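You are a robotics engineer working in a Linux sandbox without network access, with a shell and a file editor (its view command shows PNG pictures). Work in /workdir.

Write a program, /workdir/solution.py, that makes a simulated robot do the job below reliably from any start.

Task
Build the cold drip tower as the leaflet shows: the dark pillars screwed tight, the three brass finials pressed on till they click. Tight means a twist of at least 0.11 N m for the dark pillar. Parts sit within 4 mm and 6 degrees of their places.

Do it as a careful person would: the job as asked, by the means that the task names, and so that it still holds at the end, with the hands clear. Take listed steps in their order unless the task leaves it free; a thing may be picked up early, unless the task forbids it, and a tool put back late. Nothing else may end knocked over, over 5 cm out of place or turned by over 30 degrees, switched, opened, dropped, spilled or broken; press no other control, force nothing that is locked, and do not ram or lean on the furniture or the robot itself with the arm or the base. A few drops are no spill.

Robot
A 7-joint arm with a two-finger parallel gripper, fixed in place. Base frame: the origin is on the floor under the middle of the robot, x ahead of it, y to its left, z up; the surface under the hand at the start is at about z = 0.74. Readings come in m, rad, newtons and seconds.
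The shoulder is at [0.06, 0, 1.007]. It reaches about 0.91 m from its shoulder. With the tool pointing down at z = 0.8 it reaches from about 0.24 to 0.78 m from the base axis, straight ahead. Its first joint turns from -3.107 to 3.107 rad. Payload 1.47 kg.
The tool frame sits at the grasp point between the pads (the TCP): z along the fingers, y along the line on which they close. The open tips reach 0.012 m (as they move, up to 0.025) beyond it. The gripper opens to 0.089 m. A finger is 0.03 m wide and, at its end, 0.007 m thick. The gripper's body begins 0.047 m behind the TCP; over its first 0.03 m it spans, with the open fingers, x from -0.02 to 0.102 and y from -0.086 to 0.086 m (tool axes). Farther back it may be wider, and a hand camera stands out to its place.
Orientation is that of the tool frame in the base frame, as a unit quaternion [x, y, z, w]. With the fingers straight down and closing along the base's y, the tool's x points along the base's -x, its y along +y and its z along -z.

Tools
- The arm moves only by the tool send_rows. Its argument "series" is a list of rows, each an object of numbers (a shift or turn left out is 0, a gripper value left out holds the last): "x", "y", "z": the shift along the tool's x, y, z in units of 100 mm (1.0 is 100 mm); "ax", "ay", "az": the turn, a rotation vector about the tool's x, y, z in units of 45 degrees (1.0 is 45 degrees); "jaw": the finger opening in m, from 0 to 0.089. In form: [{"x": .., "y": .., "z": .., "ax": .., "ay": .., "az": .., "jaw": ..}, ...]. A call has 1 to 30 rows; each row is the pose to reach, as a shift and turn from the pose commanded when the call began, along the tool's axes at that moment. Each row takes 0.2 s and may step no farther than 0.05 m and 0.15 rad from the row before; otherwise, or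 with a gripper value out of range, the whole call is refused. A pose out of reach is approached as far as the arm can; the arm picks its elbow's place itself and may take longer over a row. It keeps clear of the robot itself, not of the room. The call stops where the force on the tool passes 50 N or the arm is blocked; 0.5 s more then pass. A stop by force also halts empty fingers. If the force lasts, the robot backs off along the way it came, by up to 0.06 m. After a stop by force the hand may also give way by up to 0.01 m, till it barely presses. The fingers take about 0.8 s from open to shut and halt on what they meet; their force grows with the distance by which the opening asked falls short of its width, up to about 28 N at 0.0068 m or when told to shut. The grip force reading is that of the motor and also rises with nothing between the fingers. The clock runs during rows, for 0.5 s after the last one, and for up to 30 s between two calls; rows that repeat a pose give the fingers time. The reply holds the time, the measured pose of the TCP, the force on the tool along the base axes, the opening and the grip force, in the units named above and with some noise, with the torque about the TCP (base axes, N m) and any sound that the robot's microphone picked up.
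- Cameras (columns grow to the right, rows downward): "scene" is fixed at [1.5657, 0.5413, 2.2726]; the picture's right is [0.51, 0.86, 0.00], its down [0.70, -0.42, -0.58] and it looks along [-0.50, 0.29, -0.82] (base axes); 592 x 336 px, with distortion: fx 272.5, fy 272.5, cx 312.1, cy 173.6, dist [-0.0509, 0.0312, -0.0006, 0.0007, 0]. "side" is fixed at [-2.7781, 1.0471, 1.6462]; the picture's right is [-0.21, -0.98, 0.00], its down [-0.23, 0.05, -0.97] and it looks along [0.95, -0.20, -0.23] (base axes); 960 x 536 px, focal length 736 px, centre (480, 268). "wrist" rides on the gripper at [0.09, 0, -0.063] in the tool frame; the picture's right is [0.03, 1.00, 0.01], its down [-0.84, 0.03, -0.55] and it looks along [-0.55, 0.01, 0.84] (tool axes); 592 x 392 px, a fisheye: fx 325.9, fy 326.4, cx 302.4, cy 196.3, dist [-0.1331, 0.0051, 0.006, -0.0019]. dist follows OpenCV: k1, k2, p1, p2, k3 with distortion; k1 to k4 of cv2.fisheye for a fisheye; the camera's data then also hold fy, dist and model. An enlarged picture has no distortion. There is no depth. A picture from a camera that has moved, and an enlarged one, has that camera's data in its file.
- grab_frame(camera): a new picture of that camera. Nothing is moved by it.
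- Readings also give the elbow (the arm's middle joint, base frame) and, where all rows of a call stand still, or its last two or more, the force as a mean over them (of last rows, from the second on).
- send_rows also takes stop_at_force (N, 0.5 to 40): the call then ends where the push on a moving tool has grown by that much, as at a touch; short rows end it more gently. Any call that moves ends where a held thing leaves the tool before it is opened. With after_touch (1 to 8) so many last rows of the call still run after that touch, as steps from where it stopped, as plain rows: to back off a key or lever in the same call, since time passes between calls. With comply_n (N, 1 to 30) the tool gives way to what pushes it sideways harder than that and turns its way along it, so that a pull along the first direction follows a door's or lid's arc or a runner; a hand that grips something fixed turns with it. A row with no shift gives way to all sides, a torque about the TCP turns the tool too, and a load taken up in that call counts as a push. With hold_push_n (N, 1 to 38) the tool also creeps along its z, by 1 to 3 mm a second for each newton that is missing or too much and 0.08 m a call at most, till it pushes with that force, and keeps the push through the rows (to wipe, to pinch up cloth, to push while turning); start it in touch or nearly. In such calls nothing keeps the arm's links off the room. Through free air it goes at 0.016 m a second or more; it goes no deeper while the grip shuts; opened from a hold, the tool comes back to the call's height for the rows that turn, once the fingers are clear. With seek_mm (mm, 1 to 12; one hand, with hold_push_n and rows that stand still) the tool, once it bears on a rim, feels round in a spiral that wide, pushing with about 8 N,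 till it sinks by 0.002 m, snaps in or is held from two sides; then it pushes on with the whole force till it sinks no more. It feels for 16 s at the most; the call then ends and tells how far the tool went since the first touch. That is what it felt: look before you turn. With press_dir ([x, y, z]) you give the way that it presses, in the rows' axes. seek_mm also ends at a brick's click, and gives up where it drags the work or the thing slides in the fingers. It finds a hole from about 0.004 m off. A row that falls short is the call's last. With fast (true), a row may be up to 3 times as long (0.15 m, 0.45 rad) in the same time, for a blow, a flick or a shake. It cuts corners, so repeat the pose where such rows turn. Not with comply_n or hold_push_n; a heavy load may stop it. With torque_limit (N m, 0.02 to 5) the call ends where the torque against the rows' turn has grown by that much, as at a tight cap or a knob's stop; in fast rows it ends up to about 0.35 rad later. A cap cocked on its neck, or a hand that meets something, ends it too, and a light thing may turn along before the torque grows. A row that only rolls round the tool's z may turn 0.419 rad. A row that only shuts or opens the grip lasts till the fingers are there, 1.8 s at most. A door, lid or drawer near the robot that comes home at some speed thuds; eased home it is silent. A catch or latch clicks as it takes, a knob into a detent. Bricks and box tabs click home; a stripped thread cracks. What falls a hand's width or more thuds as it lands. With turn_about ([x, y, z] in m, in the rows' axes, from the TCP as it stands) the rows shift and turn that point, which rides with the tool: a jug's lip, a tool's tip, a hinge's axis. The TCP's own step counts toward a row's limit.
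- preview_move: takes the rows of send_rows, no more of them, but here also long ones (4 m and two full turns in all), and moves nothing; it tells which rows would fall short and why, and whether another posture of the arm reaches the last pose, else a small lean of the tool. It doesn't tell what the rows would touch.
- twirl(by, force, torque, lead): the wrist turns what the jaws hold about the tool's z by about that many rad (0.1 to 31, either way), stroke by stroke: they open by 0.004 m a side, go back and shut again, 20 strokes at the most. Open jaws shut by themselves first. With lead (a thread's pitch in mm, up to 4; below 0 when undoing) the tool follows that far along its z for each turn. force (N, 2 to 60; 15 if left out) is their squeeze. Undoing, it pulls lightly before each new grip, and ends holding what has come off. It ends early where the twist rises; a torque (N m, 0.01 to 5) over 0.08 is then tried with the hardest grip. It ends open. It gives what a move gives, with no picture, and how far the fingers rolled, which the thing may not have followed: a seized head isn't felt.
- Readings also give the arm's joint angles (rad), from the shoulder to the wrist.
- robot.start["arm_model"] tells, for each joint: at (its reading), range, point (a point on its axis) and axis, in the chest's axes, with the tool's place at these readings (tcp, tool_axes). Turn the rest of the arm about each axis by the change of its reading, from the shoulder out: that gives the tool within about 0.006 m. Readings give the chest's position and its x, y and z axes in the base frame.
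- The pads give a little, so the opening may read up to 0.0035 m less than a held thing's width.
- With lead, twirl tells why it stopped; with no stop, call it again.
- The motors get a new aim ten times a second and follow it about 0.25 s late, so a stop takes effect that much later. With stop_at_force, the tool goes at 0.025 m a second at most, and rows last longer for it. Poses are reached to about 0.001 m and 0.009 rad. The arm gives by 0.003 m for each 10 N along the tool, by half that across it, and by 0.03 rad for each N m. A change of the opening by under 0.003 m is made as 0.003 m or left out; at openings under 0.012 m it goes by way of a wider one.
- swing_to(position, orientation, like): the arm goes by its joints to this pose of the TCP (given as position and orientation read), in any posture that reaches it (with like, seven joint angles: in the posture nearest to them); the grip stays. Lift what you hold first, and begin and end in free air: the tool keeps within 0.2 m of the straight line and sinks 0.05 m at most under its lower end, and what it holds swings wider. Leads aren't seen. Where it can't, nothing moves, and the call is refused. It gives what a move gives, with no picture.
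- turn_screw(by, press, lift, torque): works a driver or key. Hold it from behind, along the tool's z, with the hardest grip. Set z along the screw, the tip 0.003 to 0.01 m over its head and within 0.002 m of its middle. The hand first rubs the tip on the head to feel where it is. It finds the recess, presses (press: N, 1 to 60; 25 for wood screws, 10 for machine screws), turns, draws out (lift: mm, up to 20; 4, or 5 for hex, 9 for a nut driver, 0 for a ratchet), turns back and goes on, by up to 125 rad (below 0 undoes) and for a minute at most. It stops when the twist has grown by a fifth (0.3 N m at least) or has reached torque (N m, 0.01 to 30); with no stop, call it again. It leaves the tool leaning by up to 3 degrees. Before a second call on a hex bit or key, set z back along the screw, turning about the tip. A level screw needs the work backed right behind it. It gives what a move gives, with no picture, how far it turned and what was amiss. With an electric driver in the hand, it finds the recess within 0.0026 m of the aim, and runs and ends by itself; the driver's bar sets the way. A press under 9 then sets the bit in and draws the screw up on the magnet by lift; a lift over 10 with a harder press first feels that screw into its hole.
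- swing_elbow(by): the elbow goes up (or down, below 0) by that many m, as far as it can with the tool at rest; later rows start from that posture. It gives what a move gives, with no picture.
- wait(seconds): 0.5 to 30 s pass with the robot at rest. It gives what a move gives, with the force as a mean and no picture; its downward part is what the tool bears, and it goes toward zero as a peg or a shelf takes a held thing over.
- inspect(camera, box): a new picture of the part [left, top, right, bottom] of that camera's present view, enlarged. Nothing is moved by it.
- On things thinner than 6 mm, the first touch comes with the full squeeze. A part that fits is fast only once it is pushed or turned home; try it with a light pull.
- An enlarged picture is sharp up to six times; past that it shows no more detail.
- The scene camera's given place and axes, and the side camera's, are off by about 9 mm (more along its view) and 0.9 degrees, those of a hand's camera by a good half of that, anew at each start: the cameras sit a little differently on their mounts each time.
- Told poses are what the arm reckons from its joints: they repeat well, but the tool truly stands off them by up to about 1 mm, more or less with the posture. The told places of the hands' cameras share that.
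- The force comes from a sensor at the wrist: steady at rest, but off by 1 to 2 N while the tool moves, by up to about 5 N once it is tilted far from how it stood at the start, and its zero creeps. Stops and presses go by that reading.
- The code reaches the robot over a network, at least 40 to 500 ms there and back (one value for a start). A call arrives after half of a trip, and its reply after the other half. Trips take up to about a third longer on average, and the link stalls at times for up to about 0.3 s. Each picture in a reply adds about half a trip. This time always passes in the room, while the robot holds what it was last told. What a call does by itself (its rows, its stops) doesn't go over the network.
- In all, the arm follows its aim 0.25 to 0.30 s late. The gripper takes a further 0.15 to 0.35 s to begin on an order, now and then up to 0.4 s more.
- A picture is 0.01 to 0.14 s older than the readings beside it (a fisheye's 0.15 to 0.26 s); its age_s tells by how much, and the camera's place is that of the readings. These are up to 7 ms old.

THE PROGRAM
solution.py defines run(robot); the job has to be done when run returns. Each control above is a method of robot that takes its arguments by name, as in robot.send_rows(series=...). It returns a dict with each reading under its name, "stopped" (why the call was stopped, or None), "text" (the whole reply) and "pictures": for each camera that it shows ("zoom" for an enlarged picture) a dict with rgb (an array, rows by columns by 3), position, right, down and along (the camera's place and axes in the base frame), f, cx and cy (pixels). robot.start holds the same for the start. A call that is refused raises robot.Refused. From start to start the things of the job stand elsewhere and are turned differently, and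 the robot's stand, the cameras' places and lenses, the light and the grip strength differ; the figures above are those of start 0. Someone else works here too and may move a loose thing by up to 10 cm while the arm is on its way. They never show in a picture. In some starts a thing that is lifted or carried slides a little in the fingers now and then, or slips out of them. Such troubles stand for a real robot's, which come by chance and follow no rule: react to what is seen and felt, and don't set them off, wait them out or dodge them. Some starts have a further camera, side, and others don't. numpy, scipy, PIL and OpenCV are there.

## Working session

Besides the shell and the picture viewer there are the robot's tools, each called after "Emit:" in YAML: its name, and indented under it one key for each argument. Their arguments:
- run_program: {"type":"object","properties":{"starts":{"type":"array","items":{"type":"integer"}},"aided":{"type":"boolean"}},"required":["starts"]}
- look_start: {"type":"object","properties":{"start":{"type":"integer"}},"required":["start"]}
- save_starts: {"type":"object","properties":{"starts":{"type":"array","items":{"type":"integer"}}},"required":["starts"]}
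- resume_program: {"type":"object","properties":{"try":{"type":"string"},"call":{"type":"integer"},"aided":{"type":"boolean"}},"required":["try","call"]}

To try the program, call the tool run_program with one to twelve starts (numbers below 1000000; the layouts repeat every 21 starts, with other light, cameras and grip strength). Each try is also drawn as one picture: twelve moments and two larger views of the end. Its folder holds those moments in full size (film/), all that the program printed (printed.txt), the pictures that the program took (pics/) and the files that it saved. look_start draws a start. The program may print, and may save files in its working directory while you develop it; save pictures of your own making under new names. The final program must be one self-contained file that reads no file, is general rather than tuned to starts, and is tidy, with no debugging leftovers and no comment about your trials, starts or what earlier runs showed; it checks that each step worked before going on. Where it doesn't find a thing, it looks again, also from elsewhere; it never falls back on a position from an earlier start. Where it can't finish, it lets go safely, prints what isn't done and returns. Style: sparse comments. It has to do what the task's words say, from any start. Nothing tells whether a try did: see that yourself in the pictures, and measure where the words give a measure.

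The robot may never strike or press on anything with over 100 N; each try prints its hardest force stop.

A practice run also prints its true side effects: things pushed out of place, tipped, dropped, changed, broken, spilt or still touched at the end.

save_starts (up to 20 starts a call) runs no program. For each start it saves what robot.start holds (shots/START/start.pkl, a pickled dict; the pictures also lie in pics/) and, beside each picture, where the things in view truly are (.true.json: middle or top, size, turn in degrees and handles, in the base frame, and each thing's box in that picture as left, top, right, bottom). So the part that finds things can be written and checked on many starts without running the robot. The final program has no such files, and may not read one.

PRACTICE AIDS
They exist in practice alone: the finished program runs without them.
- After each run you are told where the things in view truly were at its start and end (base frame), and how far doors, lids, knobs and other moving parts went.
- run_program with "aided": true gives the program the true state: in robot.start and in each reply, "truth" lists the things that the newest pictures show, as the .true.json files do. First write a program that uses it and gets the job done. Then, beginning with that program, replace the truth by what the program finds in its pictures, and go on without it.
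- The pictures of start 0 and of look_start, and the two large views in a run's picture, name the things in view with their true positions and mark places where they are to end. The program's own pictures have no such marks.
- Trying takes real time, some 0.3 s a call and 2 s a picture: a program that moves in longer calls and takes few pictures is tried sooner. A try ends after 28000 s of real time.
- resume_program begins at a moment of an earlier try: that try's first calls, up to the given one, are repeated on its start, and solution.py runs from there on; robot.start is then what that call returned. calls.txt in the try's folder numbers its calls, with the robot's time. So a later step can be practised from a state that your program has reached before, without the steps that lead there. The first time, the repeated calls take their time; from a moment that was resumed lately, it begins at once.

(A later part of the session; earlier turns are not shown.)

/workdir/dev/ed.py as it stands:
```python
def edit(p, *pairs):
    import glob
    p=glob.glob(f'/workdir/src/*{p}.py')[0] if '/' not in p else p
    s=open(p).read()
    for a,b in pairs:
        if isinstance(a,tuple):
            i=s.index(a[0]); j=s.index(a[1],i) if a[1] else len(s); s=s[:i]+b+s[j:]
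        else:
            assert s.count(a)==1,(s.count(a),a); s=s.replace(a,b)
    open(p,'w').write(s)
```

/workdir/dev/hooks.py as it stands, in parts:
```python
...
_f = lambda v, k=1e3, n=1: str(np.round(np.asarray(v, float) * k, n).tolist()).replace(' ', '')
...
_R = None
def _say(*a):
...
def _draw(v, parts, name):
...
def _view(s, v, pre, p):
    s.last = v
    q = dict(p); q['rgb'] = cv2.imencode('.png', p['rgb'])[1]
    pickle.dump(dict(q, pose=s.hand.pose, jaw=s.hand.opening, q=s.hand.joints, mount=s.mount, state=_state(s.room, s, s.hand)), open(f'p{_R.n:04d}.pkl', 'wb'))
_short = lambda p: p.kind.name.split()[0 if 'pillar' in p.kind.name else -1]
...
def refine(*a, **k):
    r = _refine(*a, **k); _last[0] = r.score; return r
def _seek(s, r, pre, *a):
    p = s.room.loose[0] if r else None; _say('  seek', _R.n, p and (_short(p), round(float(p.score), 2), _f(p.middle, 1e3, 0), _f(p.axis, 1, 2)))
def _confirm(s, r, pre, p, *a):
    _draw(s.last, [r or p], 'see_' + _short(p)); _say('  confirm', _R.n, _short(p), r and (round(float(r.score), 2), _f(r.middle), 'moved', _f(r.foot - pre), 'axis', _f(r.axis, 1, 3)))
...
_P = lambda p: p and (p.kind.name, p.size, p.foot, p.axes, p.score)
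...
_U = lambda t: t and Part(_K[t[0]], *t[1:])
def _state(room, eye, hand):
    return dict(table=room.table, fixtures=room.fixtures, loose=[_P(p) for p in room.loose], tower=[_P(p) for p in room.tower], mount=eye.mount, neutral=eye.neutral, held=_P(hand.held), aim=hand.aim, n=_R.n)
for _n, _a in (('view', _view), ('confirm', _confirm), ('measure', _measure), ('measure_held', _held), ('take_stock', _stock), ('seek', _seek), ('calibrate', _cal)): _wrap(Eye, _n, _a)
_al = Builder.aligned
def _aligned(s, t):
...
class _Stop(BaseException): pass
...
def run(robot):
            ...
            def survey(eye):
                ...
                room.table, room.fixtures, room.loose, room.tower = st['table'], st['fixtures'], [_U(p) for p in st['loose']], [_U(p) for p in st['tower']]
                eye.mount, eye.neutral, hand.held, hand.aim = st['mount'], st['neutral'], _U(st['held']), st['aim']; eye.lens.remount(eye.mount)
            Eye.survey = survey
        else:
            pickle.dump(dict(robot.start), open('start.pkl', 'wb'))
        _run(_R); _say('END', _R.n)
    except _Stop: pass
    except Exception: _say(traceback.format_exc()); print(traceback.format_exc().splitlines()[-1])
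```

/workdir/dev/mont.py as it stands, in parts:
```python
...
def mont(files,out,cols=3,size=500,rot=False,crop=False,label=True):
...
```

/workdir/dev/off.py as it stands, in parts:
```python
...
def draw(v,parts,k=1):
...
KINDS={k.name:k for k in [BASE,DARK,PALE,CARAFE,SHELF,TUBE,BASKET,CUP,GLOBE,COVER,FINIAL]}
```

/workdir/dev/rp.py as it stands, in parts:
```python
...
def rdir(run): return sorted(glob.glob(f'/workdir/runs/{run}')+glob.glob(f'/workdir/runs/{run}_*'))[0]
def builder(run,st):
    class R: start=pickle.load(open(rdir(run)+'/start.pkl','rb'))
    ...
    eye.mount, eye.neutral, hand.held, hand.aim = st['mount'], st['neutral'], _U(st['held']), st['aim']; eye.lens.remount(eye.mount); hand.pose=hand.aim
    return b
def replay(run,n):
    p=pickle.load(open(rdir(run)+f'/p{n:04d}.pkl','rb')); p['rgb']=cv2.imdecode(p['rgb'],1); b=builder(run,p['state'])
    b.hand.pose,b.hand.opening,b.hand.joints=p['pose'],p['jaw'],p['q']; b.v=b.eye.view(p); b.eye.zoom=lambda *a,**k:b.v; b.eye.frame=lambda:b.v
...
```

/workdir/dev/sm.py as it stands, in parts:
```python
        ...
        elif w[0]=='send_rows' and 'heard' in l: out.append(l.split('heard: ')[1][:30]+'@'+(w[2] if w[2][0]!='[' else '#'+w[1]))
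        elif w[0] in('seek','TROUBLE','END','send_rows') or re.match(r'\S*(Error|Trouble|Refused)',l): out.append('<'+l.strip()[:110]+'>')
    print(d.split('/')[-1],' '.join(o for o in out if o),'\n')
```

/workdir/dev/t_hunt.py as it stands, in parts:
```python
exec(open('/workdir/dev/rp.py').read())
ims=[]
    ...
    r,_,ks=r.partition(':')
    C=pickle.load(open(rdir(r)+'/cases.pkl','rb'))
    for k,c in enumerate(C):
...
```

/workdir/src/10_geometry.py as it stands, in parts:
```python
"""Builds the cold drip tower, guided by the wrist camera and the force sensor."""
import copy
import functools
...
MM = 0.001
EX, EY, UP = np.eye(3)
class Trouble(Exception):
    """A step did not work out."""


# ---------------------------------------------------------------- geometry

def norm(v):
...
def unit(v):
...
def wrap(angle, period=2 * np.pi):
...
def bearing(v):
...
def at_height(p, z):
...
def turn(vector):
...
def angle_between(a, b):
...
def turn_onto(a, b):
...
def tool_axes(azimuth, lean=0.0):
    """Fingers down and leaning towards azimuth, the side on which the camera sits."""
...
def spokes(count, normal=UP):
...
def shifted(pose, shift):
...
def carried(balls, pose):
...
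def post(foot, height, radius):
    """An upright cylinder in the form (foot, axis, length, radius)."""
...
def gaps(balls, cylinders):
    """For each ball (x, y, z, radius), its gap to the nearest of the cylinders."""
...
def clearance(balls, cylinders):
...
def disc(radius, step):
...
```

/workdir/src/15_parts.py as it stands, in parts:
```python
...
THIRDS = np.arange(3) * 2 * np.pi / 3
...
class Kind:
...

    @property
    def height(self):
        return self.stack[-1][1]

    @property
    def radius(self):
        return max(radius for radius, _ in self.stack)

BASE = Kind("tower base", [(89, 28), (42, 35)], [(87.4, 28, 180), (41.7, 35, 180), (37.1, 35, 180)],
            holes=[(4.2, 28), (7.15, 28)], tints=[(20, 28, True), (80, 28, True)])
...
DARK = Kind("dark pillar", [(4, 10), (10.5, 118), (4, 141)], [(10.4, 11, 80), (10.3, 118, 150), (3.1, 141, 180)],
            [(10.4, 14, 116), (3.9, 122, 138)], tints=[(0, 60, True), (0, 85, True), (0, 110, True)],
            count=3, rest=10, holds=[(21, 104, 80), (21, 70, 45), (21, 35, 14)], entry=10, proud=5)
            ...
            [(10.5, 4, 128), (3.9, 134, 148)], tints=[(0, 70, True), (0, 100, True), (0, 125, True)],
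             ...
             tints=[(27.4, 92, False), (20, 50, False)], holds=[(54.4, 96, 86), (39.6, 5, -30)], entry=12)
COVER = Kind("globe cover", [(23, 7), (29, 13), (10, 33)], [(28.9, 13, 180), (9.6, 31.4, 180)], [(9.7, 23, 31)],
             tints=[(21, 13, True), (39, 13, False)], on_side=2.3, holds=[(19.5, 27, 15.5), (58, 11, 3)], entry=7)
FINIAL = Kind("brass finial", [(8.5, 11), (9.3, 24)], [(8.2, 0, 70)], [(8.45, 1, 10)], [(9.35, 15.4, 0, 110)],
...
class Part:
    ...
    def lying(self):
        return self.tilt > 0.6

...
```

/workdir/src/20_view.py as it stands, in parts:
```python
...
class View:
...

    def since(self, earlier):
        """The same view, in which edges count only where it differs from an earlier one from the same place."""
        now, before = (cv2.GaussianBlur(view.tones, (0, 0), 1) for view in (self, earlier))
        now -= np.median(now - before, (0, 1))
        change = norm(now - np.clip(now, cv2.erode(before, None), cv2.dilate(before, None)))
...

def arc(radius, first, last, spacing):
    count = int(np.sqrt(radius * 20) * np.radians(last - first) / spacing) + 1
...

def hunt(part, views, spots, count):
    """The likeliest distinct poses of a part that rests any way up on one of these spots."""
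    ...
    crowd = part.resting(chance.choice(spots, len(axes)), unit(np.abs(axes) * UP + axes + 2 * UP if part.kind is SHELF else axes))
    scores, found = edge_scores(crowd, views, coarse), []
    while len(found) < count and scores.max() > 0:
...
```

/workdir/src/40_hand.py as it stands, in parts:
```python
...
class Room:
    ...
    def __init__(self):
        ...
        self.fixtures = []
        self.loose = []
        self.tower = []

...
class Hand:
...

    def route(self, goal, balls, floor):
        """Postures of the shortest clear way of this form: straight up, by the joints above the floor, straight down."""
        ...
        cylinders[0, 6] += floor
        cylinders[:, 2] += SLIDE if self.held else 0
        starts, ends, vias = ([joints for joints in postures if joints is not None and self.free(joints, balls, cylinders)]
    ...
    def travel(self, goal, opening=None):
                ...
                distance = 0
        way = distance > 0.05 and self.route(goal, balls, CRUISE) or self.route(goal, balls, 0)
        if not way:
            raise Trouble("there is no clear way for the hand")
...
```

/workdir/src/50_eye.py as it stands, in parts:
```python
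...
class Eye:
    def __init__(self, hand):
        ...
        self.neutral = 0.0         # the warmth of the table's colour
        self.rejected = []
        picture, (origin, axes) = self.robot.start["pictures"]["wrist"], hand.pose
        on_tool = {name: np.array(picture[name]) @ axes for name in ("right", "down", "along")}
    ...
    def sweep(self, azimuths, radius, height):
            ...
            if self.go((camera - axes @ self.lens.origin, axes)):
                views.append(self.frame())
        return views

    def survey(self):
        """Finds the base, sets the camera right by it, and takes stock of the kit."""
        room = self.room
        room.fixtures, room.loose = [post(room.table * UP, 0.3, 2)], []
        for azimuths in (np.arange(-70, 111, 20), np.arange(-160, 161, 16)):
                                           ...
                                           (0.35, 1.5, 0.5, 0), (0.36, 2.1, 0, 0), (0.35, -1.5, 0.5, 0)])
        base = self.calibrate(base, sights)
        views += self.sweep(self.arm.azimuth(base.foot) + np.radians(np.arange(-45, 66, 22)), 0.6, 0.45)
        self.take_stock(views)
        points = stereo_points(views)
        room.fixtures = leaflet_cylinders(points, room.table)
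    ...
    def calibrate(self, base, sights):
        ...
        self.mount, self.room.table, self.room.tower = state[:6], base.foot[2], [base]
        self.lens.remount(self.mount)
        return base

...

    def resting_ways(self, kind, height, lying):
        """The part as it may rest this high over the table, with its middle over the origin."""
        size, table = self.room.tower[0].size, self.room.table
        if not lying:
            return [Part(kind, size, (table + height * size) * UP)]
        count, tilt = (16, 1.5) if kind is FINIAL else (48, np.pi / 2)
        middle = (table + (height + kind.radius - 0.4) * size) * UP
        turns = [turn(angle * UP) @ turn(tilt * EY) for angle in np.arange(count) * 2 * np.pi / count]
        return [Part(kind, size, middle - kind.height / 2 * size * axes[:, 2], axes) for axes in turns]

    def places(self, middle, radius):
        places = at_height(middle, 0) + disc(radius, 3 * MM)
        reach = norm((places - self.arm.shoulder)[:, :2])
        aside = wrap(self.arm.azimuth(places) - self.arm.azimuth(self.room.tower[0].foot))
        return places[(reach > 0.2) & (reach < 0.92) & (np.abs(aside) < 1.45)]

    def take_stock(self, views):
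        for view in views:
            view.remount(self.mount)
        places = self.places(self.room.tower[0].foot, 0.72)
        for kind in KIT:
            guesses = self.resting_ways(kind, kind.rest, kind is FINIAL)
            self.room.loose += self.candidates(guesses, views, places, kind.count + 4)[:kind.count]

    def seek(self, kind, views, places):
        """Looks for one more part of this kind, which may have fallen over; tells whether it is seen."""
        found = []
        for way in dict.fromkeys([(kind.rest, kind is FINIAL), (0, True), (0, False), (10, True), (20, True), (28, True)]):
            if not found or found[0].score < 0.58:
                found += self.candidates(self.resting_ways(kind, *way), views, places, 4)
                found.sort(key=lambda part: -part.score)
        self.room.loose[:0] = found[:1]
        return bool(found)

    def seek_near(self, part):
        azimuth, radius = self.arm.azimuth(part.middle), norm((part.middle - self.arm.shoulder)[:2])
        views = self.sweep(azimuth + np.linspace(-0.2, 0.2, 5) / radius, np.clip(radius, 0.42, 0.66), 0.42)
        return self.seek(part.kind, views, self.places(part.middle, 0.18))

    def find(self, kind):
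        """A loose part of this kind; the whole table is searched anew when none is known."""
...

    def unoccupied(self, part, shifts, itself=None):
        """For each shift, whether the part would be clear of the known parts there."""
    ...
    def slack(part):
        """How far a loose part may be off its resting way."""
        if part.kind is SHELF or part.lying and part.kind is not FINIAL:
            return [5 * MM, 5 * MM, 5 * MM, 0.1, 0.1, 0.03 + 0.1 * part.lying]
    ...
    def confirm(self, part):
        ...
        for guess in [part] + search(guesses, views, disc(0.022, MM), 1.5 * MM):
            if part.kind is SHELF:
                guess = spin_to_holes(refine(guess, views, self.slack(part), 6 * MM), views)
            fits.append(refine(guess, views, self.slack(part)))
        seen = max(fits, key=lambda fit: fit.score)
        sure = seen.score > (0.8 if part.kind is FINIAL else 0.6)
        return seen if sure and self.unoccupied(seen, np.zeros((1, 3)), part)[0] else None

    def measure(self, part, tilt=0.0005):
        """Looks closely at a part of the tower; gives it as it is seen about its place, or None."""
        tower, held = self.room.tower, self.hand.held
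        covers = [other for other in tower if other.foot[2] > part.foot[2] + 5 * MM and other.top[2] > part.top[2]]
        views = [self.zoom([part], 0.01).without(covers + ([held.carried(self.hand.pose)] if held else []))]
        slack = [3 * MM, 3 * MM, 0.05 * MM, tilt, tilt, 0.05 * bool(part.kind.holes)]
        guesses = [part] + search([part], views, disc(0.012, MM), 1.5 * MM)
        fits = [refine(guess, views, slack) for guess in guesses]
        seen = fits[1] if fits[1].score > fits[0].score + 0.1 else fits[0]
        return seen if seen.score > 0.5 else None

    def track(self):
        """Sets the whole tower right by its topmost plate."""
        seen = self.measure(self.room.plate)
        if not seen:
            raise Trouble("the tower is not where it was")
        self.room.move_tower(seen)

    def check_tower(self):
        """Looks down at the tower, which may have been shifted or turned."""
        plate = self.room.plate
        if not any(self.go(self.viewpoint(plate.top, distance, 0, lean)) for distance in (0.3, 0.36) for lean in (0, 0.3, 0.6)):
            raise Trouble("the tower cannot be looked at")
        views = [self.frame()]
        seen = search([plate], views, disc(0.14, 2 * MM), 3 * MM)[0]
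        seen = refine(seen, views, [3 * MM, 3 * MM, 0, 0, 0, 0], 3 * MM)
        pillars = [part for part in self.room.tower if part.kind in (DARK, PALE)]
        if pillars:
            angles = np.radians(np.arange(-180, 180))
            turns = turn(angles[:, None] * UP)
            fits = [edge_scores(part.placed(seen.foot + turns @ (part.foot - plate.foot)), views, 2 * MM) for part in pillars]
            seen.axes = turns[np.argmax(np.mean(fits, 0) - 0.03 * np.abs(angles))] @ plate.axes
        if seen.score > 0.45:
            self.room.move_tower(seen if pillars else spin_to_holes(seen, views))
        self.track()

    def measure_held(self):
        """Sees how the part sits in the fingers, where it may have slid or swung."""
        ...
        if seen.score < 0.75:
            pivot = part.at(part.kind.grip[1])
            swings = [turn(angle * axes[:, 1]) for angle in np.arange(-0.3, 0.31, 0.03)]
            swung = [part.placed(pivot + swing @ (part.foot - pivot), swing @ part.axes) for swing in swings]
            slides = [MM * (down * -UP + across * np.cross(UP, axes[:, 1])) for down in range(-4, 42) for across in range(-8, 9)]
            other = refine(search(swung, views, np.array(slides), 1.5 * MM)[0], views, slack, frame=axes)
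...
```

View /tmp/a.png

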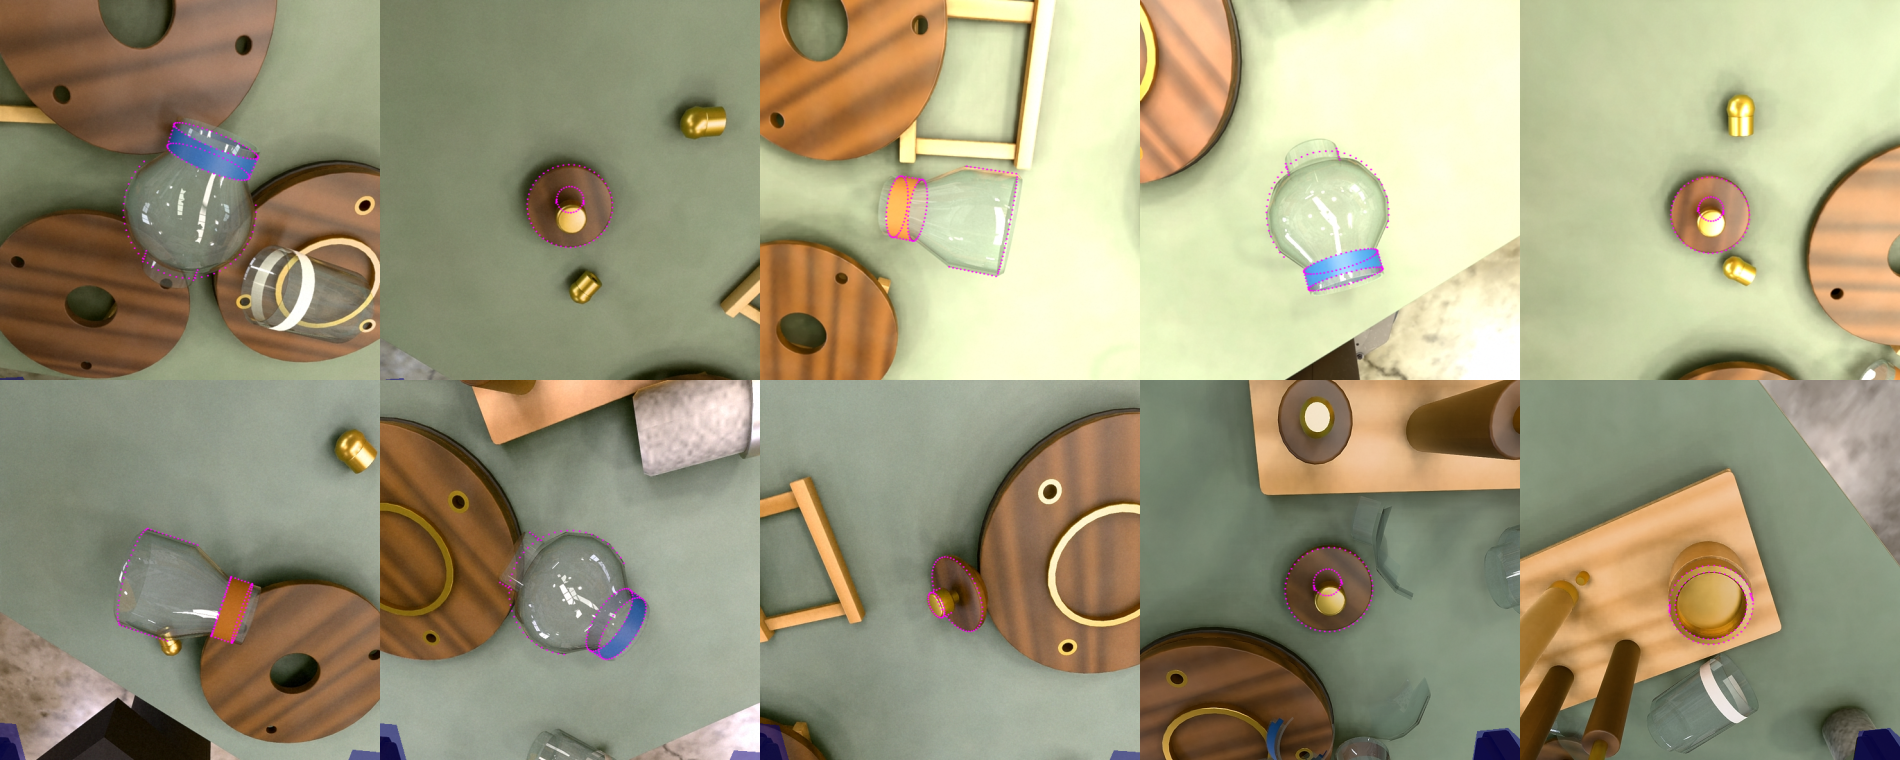

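```bash
cd /workdir && cat > /tmp/e.py <<'E'
exec(open('/workdir/dev/ed.py').read())
edit('geometry',('''    """A step did not work out."""
''','''    """A step did not work out, but may on another try."""


class Stuck(Exception):
    """The job cannot be finished."""
'''))
edit('parts',("[(28.9, 13, 180), (9.6, 31.4, 180)], [(9.7, 23, 31)],\n             tints=[(21, 13, True), (39, 13, False)], on_side=2.3, holds",
 "[(23, 0, 180), (28.9, 13, 180), (9.6, 31.4, 180)],\n             [(9.7, 23, 31)], tints=[(21, 13, True), (39, 13, False)],\n             on_side=2.3, holds"),
 ("return self.tilt > 0.6","return np.sin(self.tilt) > 0.3"))
edit('view',(('    def since','        now -= np'),'''    def since(self, earlier, level):
        """The same view, in which edges count only where it differs from an earlier one from the same place."""
        rays = self.rays(np.indices(self.clear.shape)[::-1].reshape(2, -1).T.copy())
        points = self.origin + rays * ((level - self.origin[2]) / np.minimum(rays[:, 2:], -0.1))
        before = lookup(earlier.tones, earlier.project(points).reshape(*self.clear.shape, 2))
        now, before = (cv2.GaussianBlur(tones, (0, 0), 1) for tones in (self.tones, before))
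'''))
edit('hand',('''        self.loose = []
''','''        self.homes = []            # the parts as they were first seen
        self.loose = []
'''),
("def route(self, goal, balls, floor):","def route(self, goal, balls, floor, slide):"),
("cylinders[:, 2] += SLIDE if self.held else 0","cylinders[:, 2] += slide"),
("        way = distance > 0.05 and self.route(goal, balls, CRUISE) or self.route(goal, balls, 0)\n",
"""        ways = (self.route(goal, balls, floor, slide) for slide in ((SLIDE, 0) if self.held else (0,))
                for floor in ((CRUISE, 0) if distance > 0.05 else (0,)))
        way = next(filter(None, ways), None)
"""))
edit('eye',("        self.rejected = []\n","""        self.stations = []         # poses over the table, each with what was first seen from there
        self.rejected = []         # guesses that proved wrong
"""),
("""                views.append(self.frame())
        return views
""","""                views.append(self.frame())
                self.stations.append((self.hand.aim, views[-1]))
        return views
"""),
("room.fixtures, room.loose = [post(room.table * UP, 0.3, 2)], []","room.fixtures, room.loose, self.stations = [post(room.table * UP, 0.3, 2)], [], []"),
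("""        self.calibrate(base, sights)

    def find_base""","""        self.calibrate(base, sights)
        room.homes = [copy.copy(part) for part in room.loose]

    def find_base"""),
("        self.lens.remount(self.mount)\n","""        for view in [self.lens] + [view for _, view in self.stations]:
            view.remount(self.mount)
"""),
(('    def resting_ways','    def unoccupied'),'''    def resting_ways(self, kind, height, lying):
        """The part as it may rest this high over the table, with its middle over the origin."""
        size = self.room.tower[0].size
        part = Part(kind, size, (self.room.table + height * size) * UP)
        axes = np.sin(kind.on_side) * spokes(16) + np.cos(kind.on_side) * UP
        return [part.pointed(part.at(kind.radius - 0.4), axis) for axis in axes] if lying else [part]

    def places(self, middle, radius, step=3 * MM):
        places = at_height(middle, 0) + disc(radius, step)
        reach = self.arm.reach(places)
        aside = wrap(self.arm.azimuth(places) - self.arm.azimuth(self.room.tower[0].foot))
        return places[(reach > 0.17) & (reach < 0.92) & (np.abs(aside) < 1.45)]

    def take_stock(self, views):
        room = self.room
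        for kind in KIT:
            board = [part.foot for part in room.loose if part.kind is DARK and kind in (CUP, PALE)]
            places = self.places(np.median(board, 0), 0.22) if board else self.places(room.tower[0].foot, 0.72)
            found = self.candidates(self.resting_ways(kind, kind.rest, kind is FINIAL), views, places, kind.count + 4)
            room.loose += [part for part in found[:kind.count] if part.score > (0.2 if board else 0.3)]

    def candidates(self, guesses, views, places, count):
        """The likeliest parts at these places that are none of the known ones, the best first."""
        kind, found = guesses[0].kind, []
        places = places[self.unoccupied(guesses[0], places)]
        if kind is FINIAL:
            views = [view.silhouettes(at_height(view.origin, self.room.table), self.neutral) for view in views]
        for part in search(guesses, views, places, 4 * MM, self.neutral, count):
            part = refine(part, nearest(views, part.middle), self.slack(part), 3 * MM)
            tint = tint_scores(part[None], views, self.neutral)[0]
            part.score = edge_scores(part[None], views, 2 * MM)[0] * min(1, tint / 0.7)
            if kind in (DARK, PALE) and (shade(part, nearest(views, part.middle)) < -0.3) != (kind is DARK):
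                part.score *= 0.7
            found.append(part)
        return sorted(found, key=lambda part: -part.score)

    def strays(self, lost, views, places):
        """Poses that the part may have where the views show most new edges."""
        room, found = self.room, []
        spots, total = places + (room.table + 0.7 * lost.radius) * UP, 0
        for view in views:
            edges = view.edge_field(1)
            blur = 0.35 * lost.kind.height * lost.size / view.pixel_size(at_height(view.origin, room.table))
            edges = cv2.GaussianBlur(np.dstack([norm(edges[..., :2]), view.clear]), (0, 0), blur)
            total += lookup(edges, view.project(spots[None]))[0] * (unit(spots - view.origin) @ view.axes[:, 2:] > 0.7)
        novelty = total[:, 0] / (total[:, 1] + 0.5) / (0.3 + norm((spots - lost.middle)[:, :2]))
        for _ in range(6):
            spot = spots[novelty.argmax()]
            novelty[norm(spots - spot) < 0.03 + 0.4 * lost.kind.height * lost.size] = 0
            found += hunt(lost, nearest(views, spot), at_height(spot, room.table), 1)
        return found

    def seek(self, lost):
        """Looks for a part that is not where it was, first about that place and then all over the table."""
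        room, kind, views, changes = self.room, lost.kind, [], []
        stations = sorted((station for station in self.stations if self.hand.fits(station[0], OPEN)),
                          key=lambda station: norm((station[1].origin - lost.middle)[:2]))
        for batch, radius in ((stations[:5], 0.25), (stations[5:], 1.2)):
            for pose, earlier in sorted(batch, key=lambda station: self.arm.azimuth(station[0][0])):
                self.go(pose)
                views.append(self.frame().without(room.tower[1:]))
                changes.append(views[-1].since(earlier, room.table))
            guesses = self.strays(lost, changes, self.places(lost.middle, radius, 0.01))
            for way in {(kind.rest, False), (0, kind is FINIAL)}:
                guesses += self.candidates(self.resting_ways(kind, *way), views, self.places(lost.middle, radius), 4)
            for guess in guesses:
                guess.score *= self.unoccupied(guess, np.zeros((1, 3)))[0] * 0.7 ** self.rejections(guess)
            guesses = [guess for guess in sorted(guesses, key=lambda guess: -guess.score)[:4] if guess.score > 0.25]
            if norm((lost.middle - room.plate.foot)[:2]) < 0.15:
                guesses += [lost.resting(spot, UP) for spot in room.plate.top + 0.05 * spokes(3)]
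            tried = []
            for guess in guesses:
                if all(norm(guess.middle - other.middle) > 0.015 for other in tried):
                    if seen := self.examine(guess):
                        return room.loose.insert(0, seen)
                    tried.append(guess)
            self.rejected += tried

    def find(self, kind):
        """A loose part of this kind; when none is known, the table is searched from more and more places."""
        base = self.room.tower[0]
        for radius, height in ((0.42, 0.58), (0.66, 0.42), (None, None)):
            if part := next((part for part in self.room.loose if part.kind is kind), None):
                return part
            if radius:
                self.sweep(self.arm.azimuth(base.foot) + np.radians(np.arange(-60, 81, 20)), radius, height)
                self.seek(Part(kind, base.size, base.foot))
        raise Stuck(f"no {kind.name} is to be seen")

    def rejections(self, part):
        return sum(other.kind is part.kind and norm(other.middle - part.middle) < 0.015 for other in self.rejected)

'''),
(('        if part.kind is SHELF or part.lying and','    def measure('),'''        if part.kind is SHELF:
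            return [5 * MM, 5 * MM, 5 * MM, 0.1, 0.1, 0.03]
        return [4 * MM, 4 * MM, 0.1 * MM, 0.002, 0.002, 0.2 * part.lying]

    def confirm(self, part):
        """Looks closely at a loose part below the hand; gives it as it is seen, or None."""
        views, guesses, fits = [self.zoom([part], 0.025)], [part], []
        if part.kind is FINIAL:
            views = [views[0].silhouettes(part.middle, np.percentile(views[0].warmth, 30))]
            guesses = [part.nudged(np.r_[0, 0, 0, angle * UP]) for angle in np.arange(24) * np.pi / 12]
        for guess in [part] + search(guesses, views, disc(0.022, MM), 1.5 * MM):
            if part.kind is SHELF:
                guess = spin_to_holes(refine(guess, views, self.slack(part), 6 * MM), views)
            fits.append(refine(guess, views, self.slack(part)))
        seen = max(fits, key=lambda fit: fit.score)
        sure = seen.score > (0.8 if part.kind is FINIAL else 0.6)
        return seen if sure and self.unoccupied(seen, np.zeros((1, 3)), part)[0] else None

    def examine(self, part):
        """Looks at a part from all round; gives it as it lies, any way up, or None."""
        room, views, fits = self.room, [], []
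        for roll in (-2.3, -0.8, 0.8, 2.3):
            poses = (self.viewpoint(part.middle, far, roll, lean) for far in (0.27, 0.34, 0.42) for lean in (-0.1, 0.2, 0.5, -0.4))
            if any(map(self.go, poses)):
                view = self.zoom([part], 0.03 + 0.3 * part.kind.height * part.size)
                views.append(view.without([other for other in room.tower if other.top[2] > part.middle[2] + 0.03
                                           and norm(other.top - view.origin) < norm(part.middle - view.origin)]))
        if len(views) < 2:
            return None
        choices = [views]
        if part.kind is FINIAL:
            choices.append([view.silhouettes(part.middle, np.percentile(view.warmth, 30)) for view in views])
        for views in choices:
            for guess in hunt(part, views, at_height(part.middle, max(part.bottom - 0.015, room.table)), 3):
                seen = refine(spin_to_holes(guess, views) if part.kind is SHELF else guess, views, [3 * MM] * 3 + [0.1] * 3)
                if seen.bottom > room.table - 0.2 * seen.radius - 3 * MM and self.unoccupied(seen, np.zeros((1, 3)), part)[0]:
                    fits.append(seen.placed(seen.foot, score=(guess.score + seen.score) / 2))
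        seen = max(fits, key=lambda fit: fit.score - 0.01 * fit.tilt, default=None)
        return seen if seen and seen.score > (0.5 if part.kind in GLASS else 0.65) else None

'''),
(('    def track','        seen = search([plate]'),'''    def track(self):
        """Sets the whole tower right by its topmost plate; tells whether that is seen."""
        if seen := self.measure(self.room.plate):
            self.room.move_tower(seen)
        return bool(seen)

    def check_tower(self):
        """Looks down at the tower, which may have been shifted or turned."""
        plate = self.room.plate
        if not any(self.go(self.viewpoint(plate.top, far, 0, lean)) for far in (0.3, 0.36, 0.44) for lean in (0, 0.3, 0.6)):
            raise Trouble("the tower cannot be looked at")
        views = [self.frame().without(self.hand.load)]
'''),
("""        self.track()

""","""        if not self.track() and seen.score < 0.45:
            raise Trouble("the tower is not to be seen")

"""),
("""        tower, held = self.room.tower, self.hand.held
        covers = [other for other in tower if""","""        covers = [other for other in self.room.tower if"""),
("covers + ([held.carried(self.hand.pose)] if held else []))]","covers + self.hand.load)]"),
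("pivot = part.at(part.kind.grip[1])","pivot = hand.pose[0] + (fingertip(hand.opening) - 8 * MM) * axes[:, 2]"),
("for down in range(-4, 42) for across in range(-8, 9)]","for down in range(-4, 56) for across in range(-2, 3)]"),
)
edit('hand',('''    @property
    def snapped''','''    @property
    def load(self):
        return [self.held.carried(self.pose)] if self.held else []

    @property
    def snapped'''))
edit('view',(('def hunt','    scores, found = edge_scores(crowd, views, coarse)'),'''def hunt(part, views, spot, count):
    """The likeliest distinct poses of a part that rests any way up about this spot, or a little higher."""
    chance, half = np.random.default_rng(0), part.kind.height / 2 * part.size
    coarse, lever = min(8 * MM, 0.45 * half + 0.1 * part.radius), max(half, part.radius)
    axes = unit(chance.normal(size=(30000, 3)) * [1, 1, 0.5]) + chance.choice([0, 0, 0, 0, 0, 2, 9, -9], (30000, 1)) * UP
    spots = spot + chance.choice(disc(0.03 + 0.2 * lever, MM), len(axes)) + 0.035 * chance.random((len(axes), 1)) ** 2 * UP
    crowd = part.resting(spots, unit(np.abs(axes) * UP + axes + 2 * UP if part.kind is SHELF else axes))
'''),('def arc(','''def nearest(views, point):
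    return sorted(views, key=lambda view: norm(view.origin - point))[:4]


def arc('''))
E
python3 /tmp/e.py && cat > src/60_build.py <<'E'
# ---------------------------------------------------------------- building

SPINS = np.arange(36) * np.pi / 18
LEANS = (0, 0.15, -0.15, 0.3, -0.3, 0.45, -0.45, 0.6, 0.8, 1.0, 1.25)
TIGHT = 0.15


@dataclass(eq=False)
class Seat:
    """Where a part belongs: on these parts of the tower, with its foot at this height of the first."""
    kind: Kind
    on: list
    height: float
    hole: int = None

    def target(self):
        first = self.on[0]
        if self.hole is not None:
            return Part(self.kind, first.size, first.pillar_places(self.height)[self.hole])
        studs = np.array([part.top for part in self.on])
        middle = studs.mean(0)
        spin = np.angle(np.exp(3j * bearing(studs - middle)).sum()) / 3
        return Part(self.kind, first.size, at_height(middle, first.at(self.height)[2]), turn(spin * UP))

    def holds(self, part):
        off = part.middle - self.target().middle
        return norm(off[:2]) < 3.5 * MM and abs(off[2]) < (3 + self.kind.proud) * MM and part.tilt < 0.08


def pose_for(part, held, spin=0.0):
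    """The pose of the tool that has the held part where this one is."""
    axes = part.axes @ turn(spin * UP) @ held.axes.T
    return part.foot - axes @ held.foot, axes


def level_spins(part, held):
    """The spins about the part's axis at which the fingers close on a level line."""
    if not part.lying:
        return SPINS
    return bearing(np.cross(part.axis, UP) @ part.axes) - bearing(held.axes[1]) + np.array([0, np.pi])


def grips(part):
    """Ways to hold the part as it lies, the best first: their costs, the part in the tool frame, and its width."""
    shelf, found = part.kind is SHELF, []
    tilts = (part.tilt, -part.tilt) if part.lying and not shelf else (np.pi * round(part.tilt / np.pi),)
    points = np.array([(x, 0, -depth) for x in np.arange(-12.5, 13, 2.5) * (not shelf) for depth in range(4, 15)]) * MM
    corners = np.array([-EX, EX]) * 15 * MM - points[:, None]
    for (rank, (width, height, floor)), lean, tilt in itertools.product(enumerate(part.kind.holds), LEANS, tilts):
        width, pitch = width * part.size, wrap(lean + tilt)
        axes = tool_axes(0.0, pitch).T
        past_floor = (floor - height) * part.size - (corners @ axes[:, 2]).min(1)
        past_bottom = part.bottom + 1.5 * MM - part.at(height)[2] - (corners @ tool_axes(0.0, lean)[2]).min(1)
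        excess = np.maximum(np.maximum(past_floor, past_bottom), 0)
        flaws = (0.03 * points[:, 2] + 0.04 * np.abs(points[:, 0]) + 0.3 * excess) / MM
        cost = 0.8 * rank + 3 * abs(lean) + 0.3 * (lean < 0) + 2 * max(-pitch - 0.45, 0) + 0.3 * flaws.min()
        for side in (-1, 1) if shelf else (0,):
            point = points[flaws.argmin()] + [0, side * (part.radius - width / 2), fingertip(width)]
            found.append((cost, part.placed(point - height * part.size * axes[:, 2], axes), width))
    return sorted(found, key=lambda grip: grip[0])


class Builder:
    def __init__(self, robot):
        self.robot, self.room = robot, Room()
        self.hand = Hand(robot, self.room)
        self.eye = Eye(self.hand)
        self.home = self.hand.pose
        self.origin = None         # the held part as it lay
        self.missing = None        # a part that is no longer where it was
        self.goal = self.home      # the pose that the hand last made for
        self.failed = []           # the goals at which the present step went wrong
        self.rolled = 0.0          # how far the present pillar is screwed in

    def best_pose(self, part, held, width, spins, rise):
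        """The cost and pose of the tool that suit best to hold the part in its place, or None."""
        hand, others, options = self.hand, self.room.cylinders(without=part), []
        opened = hand_balls(width + 0.014 * (width > 0))
        balls, poses = np.vstack([opened, hand_balls(width)]), [pose_for(part, held, spin) for spin in spins]
        leans = np.array([angle_between(pose[1][:, 2], -UP) for pose in poses])
        for pose, lean in zip(poses, leans - leans.min()):
            if clearance(carried(balls, pose), others) > -MM:
                room = np.array([clearance(carried(balls, shifted(pose, lift * UP)), others[1:]) for lift in (0, 0.015)])
                doubt = sum(np.exp(-norm(place - pose[0]) / 0.02) * (axes[:, 1] @ pose[1][:, 1]) ** 8 for place, axes in self.failed)
                options.append((0.15 * hand.arm.attitude(pose)[0] ** 2 + np.exp(-room / (6 * MM)).sum() + 3 * lean + doubt, pose))
        for cost, pose in sorted(options, key=lambda option: option[0]):
            passing = np.vstack([carried(opened, shifted(pose, lift * UP)) for lift in np.arange(0, 0.15, 0.01)])
            if part.kind is not SHELF and clearance(passing, part.cylinders()) < -2 * MM:
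                continue
            if next(hand.approaches(pose, np.vstack([balls, held.balls()]), others, rise), None) is not None:
                return cost, pose
        return None

    def seat_pose(self, target, held, width):
        spins = THIRDS if target.kind is SHELF else level_spins(target, held)
        return self.best_pose(target, held, width, spins, target.entry + 0.025)

    def plan_grip(self, part, target=None):
        """The best pose of the tool and width to take the part such that it can be brought to the target, or None."""
        least, best = np.inf, None
        for cost, held, width in grips(part):
            spins = SPINS if part.kind is SHELF else level_spins(part, held)
            taking = cost < least and self.best_pose(part, held, width, spins, 0.05)
            putting = taking and (self.seat_pose(target, part.seen_from(taking[1]), width) if target else taking)
            if putting and cost + taking[0] + putting[0] < least:
                least, best = cost + taking[0] + putting[0], (taking[1], width)
        return best

    def hover(self, pose, least, opening=None):
        """Goes to the lowest free pose at least so far above this one, or else as high as the arm reaches."""
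        self.goal = pose
        for rise in np.r_[least + np.arange(0, 0.3, 0.01), np.arange(least, 0, -0.01)]:
            if self.hand.fits(shifted(pose, rise * UP), opening):
                return self.hand.travel(shifted(pose, rise * UP), opening)
        raise Trouble("there is no room for the hand")

    def look_down_on(self, part, pose):
        self.hover(pose, part.top[2] - pose[0][2] + (0.13 if part.kind is SHELF else 0.07), OPEN)

    def locate(self, target):
        """Goes over a loose part for this target and sees just where it lies."""
        part = self.eye.find(target.kind)
        for _ in range(4):
            plan = self.plan_grip(part, target) or self.plan_grip(part)
            if plan:
                self.look_down_on(part, plan[0])
            confirmed = plan and self.eye.confirm(part)
            seen = confirmed or self.eye.examine(part)
            if not seen:
                self.disown(part)
                raise Trouble(f"there is no {part.kind.name} where one seemed to be")
            moved = norm(seen.foot - part.foot)
            part.update(seen)
            if moved < 6 * MM or not confirmed:
                break
        return part

    def disown(self, part):
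        self.room.loose.remove(part)
        self.eye.rejected.append(part)
        self.missing = part

    def grasp(self, part, pose, width):
        """Closes the fingers on the part; gives the way back out."""
        hand, balls = self.hand, part.balls()
        above = part.axis if part.tilt < 0.3 or part.kind is SHELF else UP
        rise = ((balls[:, :3] - pose[0]) @ above + balls[:, 3]).max() + fingertip(width) + 7 * MM
        self.hover(pose, np.clip(hand.aim[0][2] - pose[0][2], rise, rise + 0.12), width + 0.016)
        hand.settle(shifted(pose, rise * above))
        if hand.feel(-rise * above) and (hand.pose[0] - pose[0]) @ above > 2.5 * MM:
            raise Trouble(f"a finger met something on the way to the {part.kind.name}")
        hand.grip(0)
        if not -5 * MM < hand.opening - width < 2 * MM:
            hand.grip(max(width, hand.opening) + 0.016)
            raise Trouble(f"the fingers did not close on the {part.kind.name}")
        hand.clamp = hand.opening
        return above

    def pick(self, part, target):
        hand, direct = self.hand, self.plan_grip(part, target)
        plan = direct or self.plan_grip(part)
        if not plan:
            raise Trouble(f"the {part.kind.name} cannot be gripped where it is")
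        above = self.grasp(part, *plan)
        hand.held, self.origin = part.seen_from(plan[0]), part
        self.room.loose.remove(part)
        if hand.feel(0.03 * above, 8, 5 * MM):
            hand.line(plan[0])
            self.room.loose.append(part)
            self.release()
            self.disown(part)
            raise Trouble(f"what looked like the {part.kind.name} does not come up")
        if not direct:
            self.lay_down(self.better_place(target) or part)
            raise Trouble(f"the {part.kind.name} had to be laid anew")

    def better_place(self, target):
        """The held part as it can be laid on a free spot for another grip that brings it to the target, or None."""
        room, part = self.room, self.origin
        taken = np.vstack([room.cylinders()[1:]] + [home.cylinders() for home in room.homes if home.kind.rest])
        spots = np.array([at_height((a.middle + b.middle) / 2, room.table) for a, b in itertools.combinations(room.homes, 2)])
        free = gaps(np.c_[spots + 0.02 * UP, np.full(len(spots), max(part.radius, norm(part.top - part.middle)))], taken)
        merits = 8 * np.minimum(free, 0.05) - norm(spots - part.middle) - 2 * np.abs(self.hand.arm.reach(spots) - 0.48)
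        axes = [UP] * (part.kind not in (DARK, PALE, CUP))
        axes += list(np.sin(part.kind.on_side) * spokes(8) + np.cos(part.kind.on_side) * UP) * (part.kind is not SHELF)
        for axis, index in itertools.product(axes, np.argsort(-merits)[:4]):
            laid = part.resting(spots[index], axis)
            if free[index] > 0.01 and self.seat_pose(laid, self.hand.held, self.hand.clamp) and self.plan_grip(laid, target):
                return laid
        return None

    def lay_down(self, part):
        self.bring(part)
        self.lower(part)
        self.room.loose.insert(0, part.placed(part.foot, self.hand.load[0].axes))
        self.release()

    def bring(self, target):
        """Carries the held part over its place and sees how it sits in the fingers by now."""
        plan = self.seat_pose(target, self.hand.held, self.hand.clamp)
        if not plan:
            raise Trouble(f"the place of the {target.kind.name} is out of reach")
        self.hover(plan[1], target.entry + 0.04)
        self.eye.measure_held()

    def aligned(self, target):
        """The pose next to the present one that has the held part at the target."""
        now = self.hand.load[0]
        spin = bearing(turn_onto(now.axis, target.axis) @ now.axes[:, 0] @ target.axes)
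        return pose_for(target, self.hand.held, spin - wrap(spin, THIRDS[1]) * (target.kind is SHELF))

    def lower(self, target):
        """Lowers the held part until it is felt to sit; where it lands on a rim, it is tried a little aside."""
        hand, entry, seated = self.hand, target.entry, target.kind.proud * target.size + 2 * MM
        for offset in np.vstack([np.zeros(3), 1.2 * MM * spokes(4), 2.4 * MM * spokes(7)]):
            pose = self.aligned(target)
            hand.settle(shifted(pose, offset + (entry + 4 * MM) * UP), hand.held.foot)
            start = hand.aim
            for force in (4, 8, 14, 20):
                touched = hand.feel((pose[0][2] - hand.pose[0][2] - (3 + 0.4 * force) * MM) * UP, force, 2 * MM)
                short = hand.pose[0][2] - pose[0][2]
                if touched and (short < seated or force > 4 and short < min(seated + 3 * MM, entry - 3 * MM)):
                    return
                if short > entry - 2 * MM:
                    break
            hand.line(shifted(start, 0.01 * UP), 8 * MM)
            self.eye.measure_held()
            if not touched:
                break
        raise Trouble(f"the {target.kind.name} does not go into its place")

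    def release(self):
        hand = self.hand
        hand.held = None
        hand.grip(max(hand.opening, hand.clamp + 0.012))
        hand.line(shifted(hand.aim, 0.02 * UP), 0.01)

    def put(self, seat):
        """Sets the held part into its seat and adds it to the tower; the fingers stay round it."""
        hand, eye, support = self.hand, self.eye, seat.on[0]
        self.bring(seat.target())
        if seat.kind is not SHELF and not eye.track() and not self.failed:
            raise Trouble("the tower is not where it was")
        if support.kind in (TUBE, GLOBE) and (seen := eye.measure(support)) and norm(seen.foot - support.foot) < 3 * MM:
            support.update(seen)
        hand.sounds, self.rolled = "", 0.0
        self.lower(seat.target())
        self.add(hand.load[0], seat)
        hand.held = None

    def add(self, part, seat):
        foot = at_height(part.foot, seat.target().foot[2])
        self.room.tower.append(part.placed(foot, turn_onto(part.axis, UP) @ part.axes))

    def secure(self, seat):
        """Fastens the newest part of the tower as its kind needs, lets go, and checks it."""
        part = self.room.tower[-1]
        if part.kind is DARK:
            self.screw(part)
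        self.release()
        if not (self.press(part) if part.kind is FINIAL else self.seen_seated(part, seat)):
            self.room.loose.insert(0, self.room.tower.pop())
            raise Trouble(f"the {part.kind.name} is not in its place")

    def seen_seated(self, part, seat):
        eye = self.eye
        self.look_down_on(part, self.hand.aim)
        for roll in (None, 1.2, -1.2):
            if roll is None or any(eye.go(eye.viewpoint(part.top, 0.22, roll, lean)) for lean in (0, 0.3, 0.6)):
                if (seen := eye.measure(part)) and seat.holds(seen):
                    part.update(seen)
                    return True
        return False

    def screw(self, pillar):
        """Screws a dark pillar in, held from straight above; one that binds early is backed out again."""
        hand, (_, held, width) = self.hand, grips(pillar)[0]
        if abs(hand.opening - width) > 4 * MM or angle_between(hand.pose[1][:, 2], -UP) > 0.025:
            self.release()
            plan = self.best_pose(pillar, held, width, SPINS, 0.05)
            if not plan:
                raise Trouble("a dark pillar cannot be reached from above")
            self.grasp(pillar.placed(pillar.at(4)), shifted(plan[1], 4 * pillar.size * UP), width)
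        for _ in range(3):
            hand.note(self.robot.twirl(by=22, force=15, torque=TIGHT, lead=1.25))
            self.rolled += abs(hand.reading["fingers rolled"])
            if "torque" in str(hand.reading["stopped"]):
                if self.rolled > 8:
                    return
                hand.note(self.robot.twirl(by=-self.rolled - 1, force=25, lead=-1.25))
                self.rolled = 0.0
        self.room.loose.insert(0, self.room.tower.pop())
        raise Trouble("a dark pillar does not come tight")

    def press(self, finial):
        """Presses a finial home with the side of the shut fingers until it is heard to snap."""
        hand, axes = self.hand, tool_axes(0.0, np.pi / 2).T
        under = finial.placed(np.array([-15, 0, 12]) * MM - FINIAL.height * finial.size * axes[:, 2], axes)
        plan = self.best_pose(finial, under, 0, SPINS, 0.02)
        if not plan:
            raise Trouble("a finial cannot be reached to press it")
        self.hover(plan[1], 0.025, 0)
        hand.grip(0)
        hand.settle(shifted(plan[1], 8 * MM * UP))
        touched = hand.feel(-12 * MM * UP, step=2 * MM)
        for force in (12, 20, 28, 38, 38):
            if touched and not hand.snapped:
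                hand.follow([hand.aim] * 6, hold_push_n=force, press_dir=(-UP @ hand.aim[1]).tolist())
        hand.line(shifted(hand.aim, 0.04 * UP), 8 * MM)
        hand.aim = hand.pose
        if touched and not hand.snapped:
            raise Trouble("a finial does not click")
        return touched

    def check_studs(self, seat):
        """Measures the pillars that are to carry a shelf, looking in between two of them."""
        eye, target = self.eye, seat.target()
        roll = wrap(bearing(target.axes[:, 0]) + np.pi - self.hand.arm.azimuth(target.foot), THIRDS[1])
        if any(eye.go(eye.viewpoint(target.foot, 0.23, roll, lean)) for lean in (0, 0.2, 0.4)):
            for pillar in seat.on:
                seen = eye.measure(pillar, tilt=0.015 if pillar.kind is PALE else 0.002)
                if seen and seen.score > 0.7:
                    pillar.update(seen)

    def still_holding(self):
        hand = self.hand
        if hand.held:
            hand.clamp = 0
            hand.grip(0)
            hand.clamp = hand.opening
            if hand.opening < 4 * MM:
                self.missing, hand.held = hand.load[0], None
        return bool(hand.held)

    def recover(self, seat):
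        """After a trouble: looks for what is missing, or else at the tower; a held part is laid down now and then."""
        if self.still_holding():
            self.eye.measure_held()
            if len(self.failed) % 3 == 0:
                self.lay_down(self.better_place(seat.target()) or self.origin)
        else:
            self.release()
        if self.missing:
            self.eye.seek(self.missing)
            self.missing = None
        self.eye.check_tower()

    def fetch(self, seat):
        """Takes a part for the seat into the fingers, unless it is found sitting there."""
        if seat.kind is SHELF:
            self.check_studs(seat)
        part = self.locate(seat.target())
        if seat.holds(part) and part.kind is not DARK:
            self.room.loose.remove(part)
            self.add(part, seat)
        else:
            self.pick(part, seat.target())

    def install(self, seat):
        step, self.failed, self.hand.sounds = len(self.room.tower), [], ""
        while True:
            try:
                if self.failed:
                    self.recover(seat)
                if len(self.room.tower) == step and not self.hand.held:
                    self.fetch(seat)
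                if self.hand.held:
                    self.put(seat)
                return self.secure(seat)
            except (Trouble, self.robot.Refused) as trouble:
                self.failed.append(self.goal)
                if len(self.failed) > 10:
                    del self.room.tower[step:]
                    raise Stuck(trouble) from trouble

    def seats(self):
        """The steps of the leaflet that are still to do."""
        def placed(kind):
            return [part for part in self.room.tower if part.kind is kind]

        steps = [(DARK, placed(BASE), 18, hole) for hole in range(3)]
        steps += [(CARAFE, placed(BASE), 28), (SHELF, placed(DARK), 118),
                  (TUBE, placed(SHELF)[:1], -2), (BASKET, placed(TUBE), 25)]
        steps += [(PALE, placed(SHELF)[:1], 10, hole) for hole in range(3)] + [(SHELF, placed(PALE), 130)]
        steps += [(FINIAL, placed(SHELF)[1:], 10, hole) for hole in range(3)]
        steps += [(CUP, placed(SHELF)[1:], -24), (GLOBE, placed(CUP), 37), (COVER, placed(GLOBE), 96)]
        return [Seat(*step) for step in steps[len(self.room.tower[1:]):]]

    def build(self):
        for _ in range(3):
            with contextlib.suppress(Trouble):
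                self.eye.survey()
                break
        else:
            raise Stuck("the base is not seen well enough")
        while seats := self.seats():
            self.install(seats[0])

    def stand_clear(self):
        """Sets down whatever is still held and takes the hand away."""
        hand, regardless = self.hand, contextlib.suppress(Trouble, self.robot.Refused)
        with regardless:
            if self.still_holding():
                self.lay_down(self.origin)
        with regardless:
            if self.still_holding():
                hand.feel((self.room.table - hand.pose[0][2]) * UP)
                self.release()
        with regardless:
            self.hover(self.home, 0.1, OPEN)


def run(robot):
    builder = Builder(robot)
    try:
        builder.build()
        print("The tower is built.")
    except Stuck as reason:
        print(f"Stopped: {reason}. Not done: {', '.join(seat.kind.name for seat in builder.seats())}.")
    builder.stand_clear()
E
sed -i 's/^import copy$/import contextlib\nimport copy/' src/10_geometry.py
cat > /tmp/e.py <<'E'
exec(open('/workdir/dev/ed.py').read())
edit('/workdir/dev/hooks.py',(('def _seek','def _confirm'),'''_D = lambda p: p and (round(float(p.score), 2), _f(p.middle, 1e3, 0), int(np.degrees(p.tilt)))
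def _seek(s, r, pre, *a):
    _say('  seek', _R.n, 'done')
def _strays(s, r, pre, *a):
    _say('  strays', _R.n, [_D(p) for p in r])
_views = []; _hunt = hunt
def hunt(p, v, *a):
    r = _hunt(p, v, *a); _views[:] = [v, r]; return r
def _examine(s, r, pre, p, *a):
    _draw(s.last, [r] if r else _views[1][:1] if _views else [], 'exam_' + _short(p)); _say('  examine', _R.n, _short(p), _D(p), '->', _D(r), '' if r or not _views else [_D(x) for x in _views[1][:1]]); _views.clear()
'''),("('seek', _seek),","('seek', _seek), ('strays', _strays), ('examine', _examine),"),
("    s.last = v\n","    s.last = v; v.file = os.path.abspath(f'p{_R.n:04d}.pkl')\n"),
("aim=hand.aim, n=_R.n)","aim=hand.aim, n=_R.n, homes=[_P(p) for p in room.homes], stations=[(pose, os.path.basename(v.file)) for pose, v in eye.stations])"),
("eye.lens.remount(eye.mount)\n","""eye.lens.remount(eye.mount)
                room.homes = [_U(p) for p in st['homes']]
                for pose, name in st['stations']:
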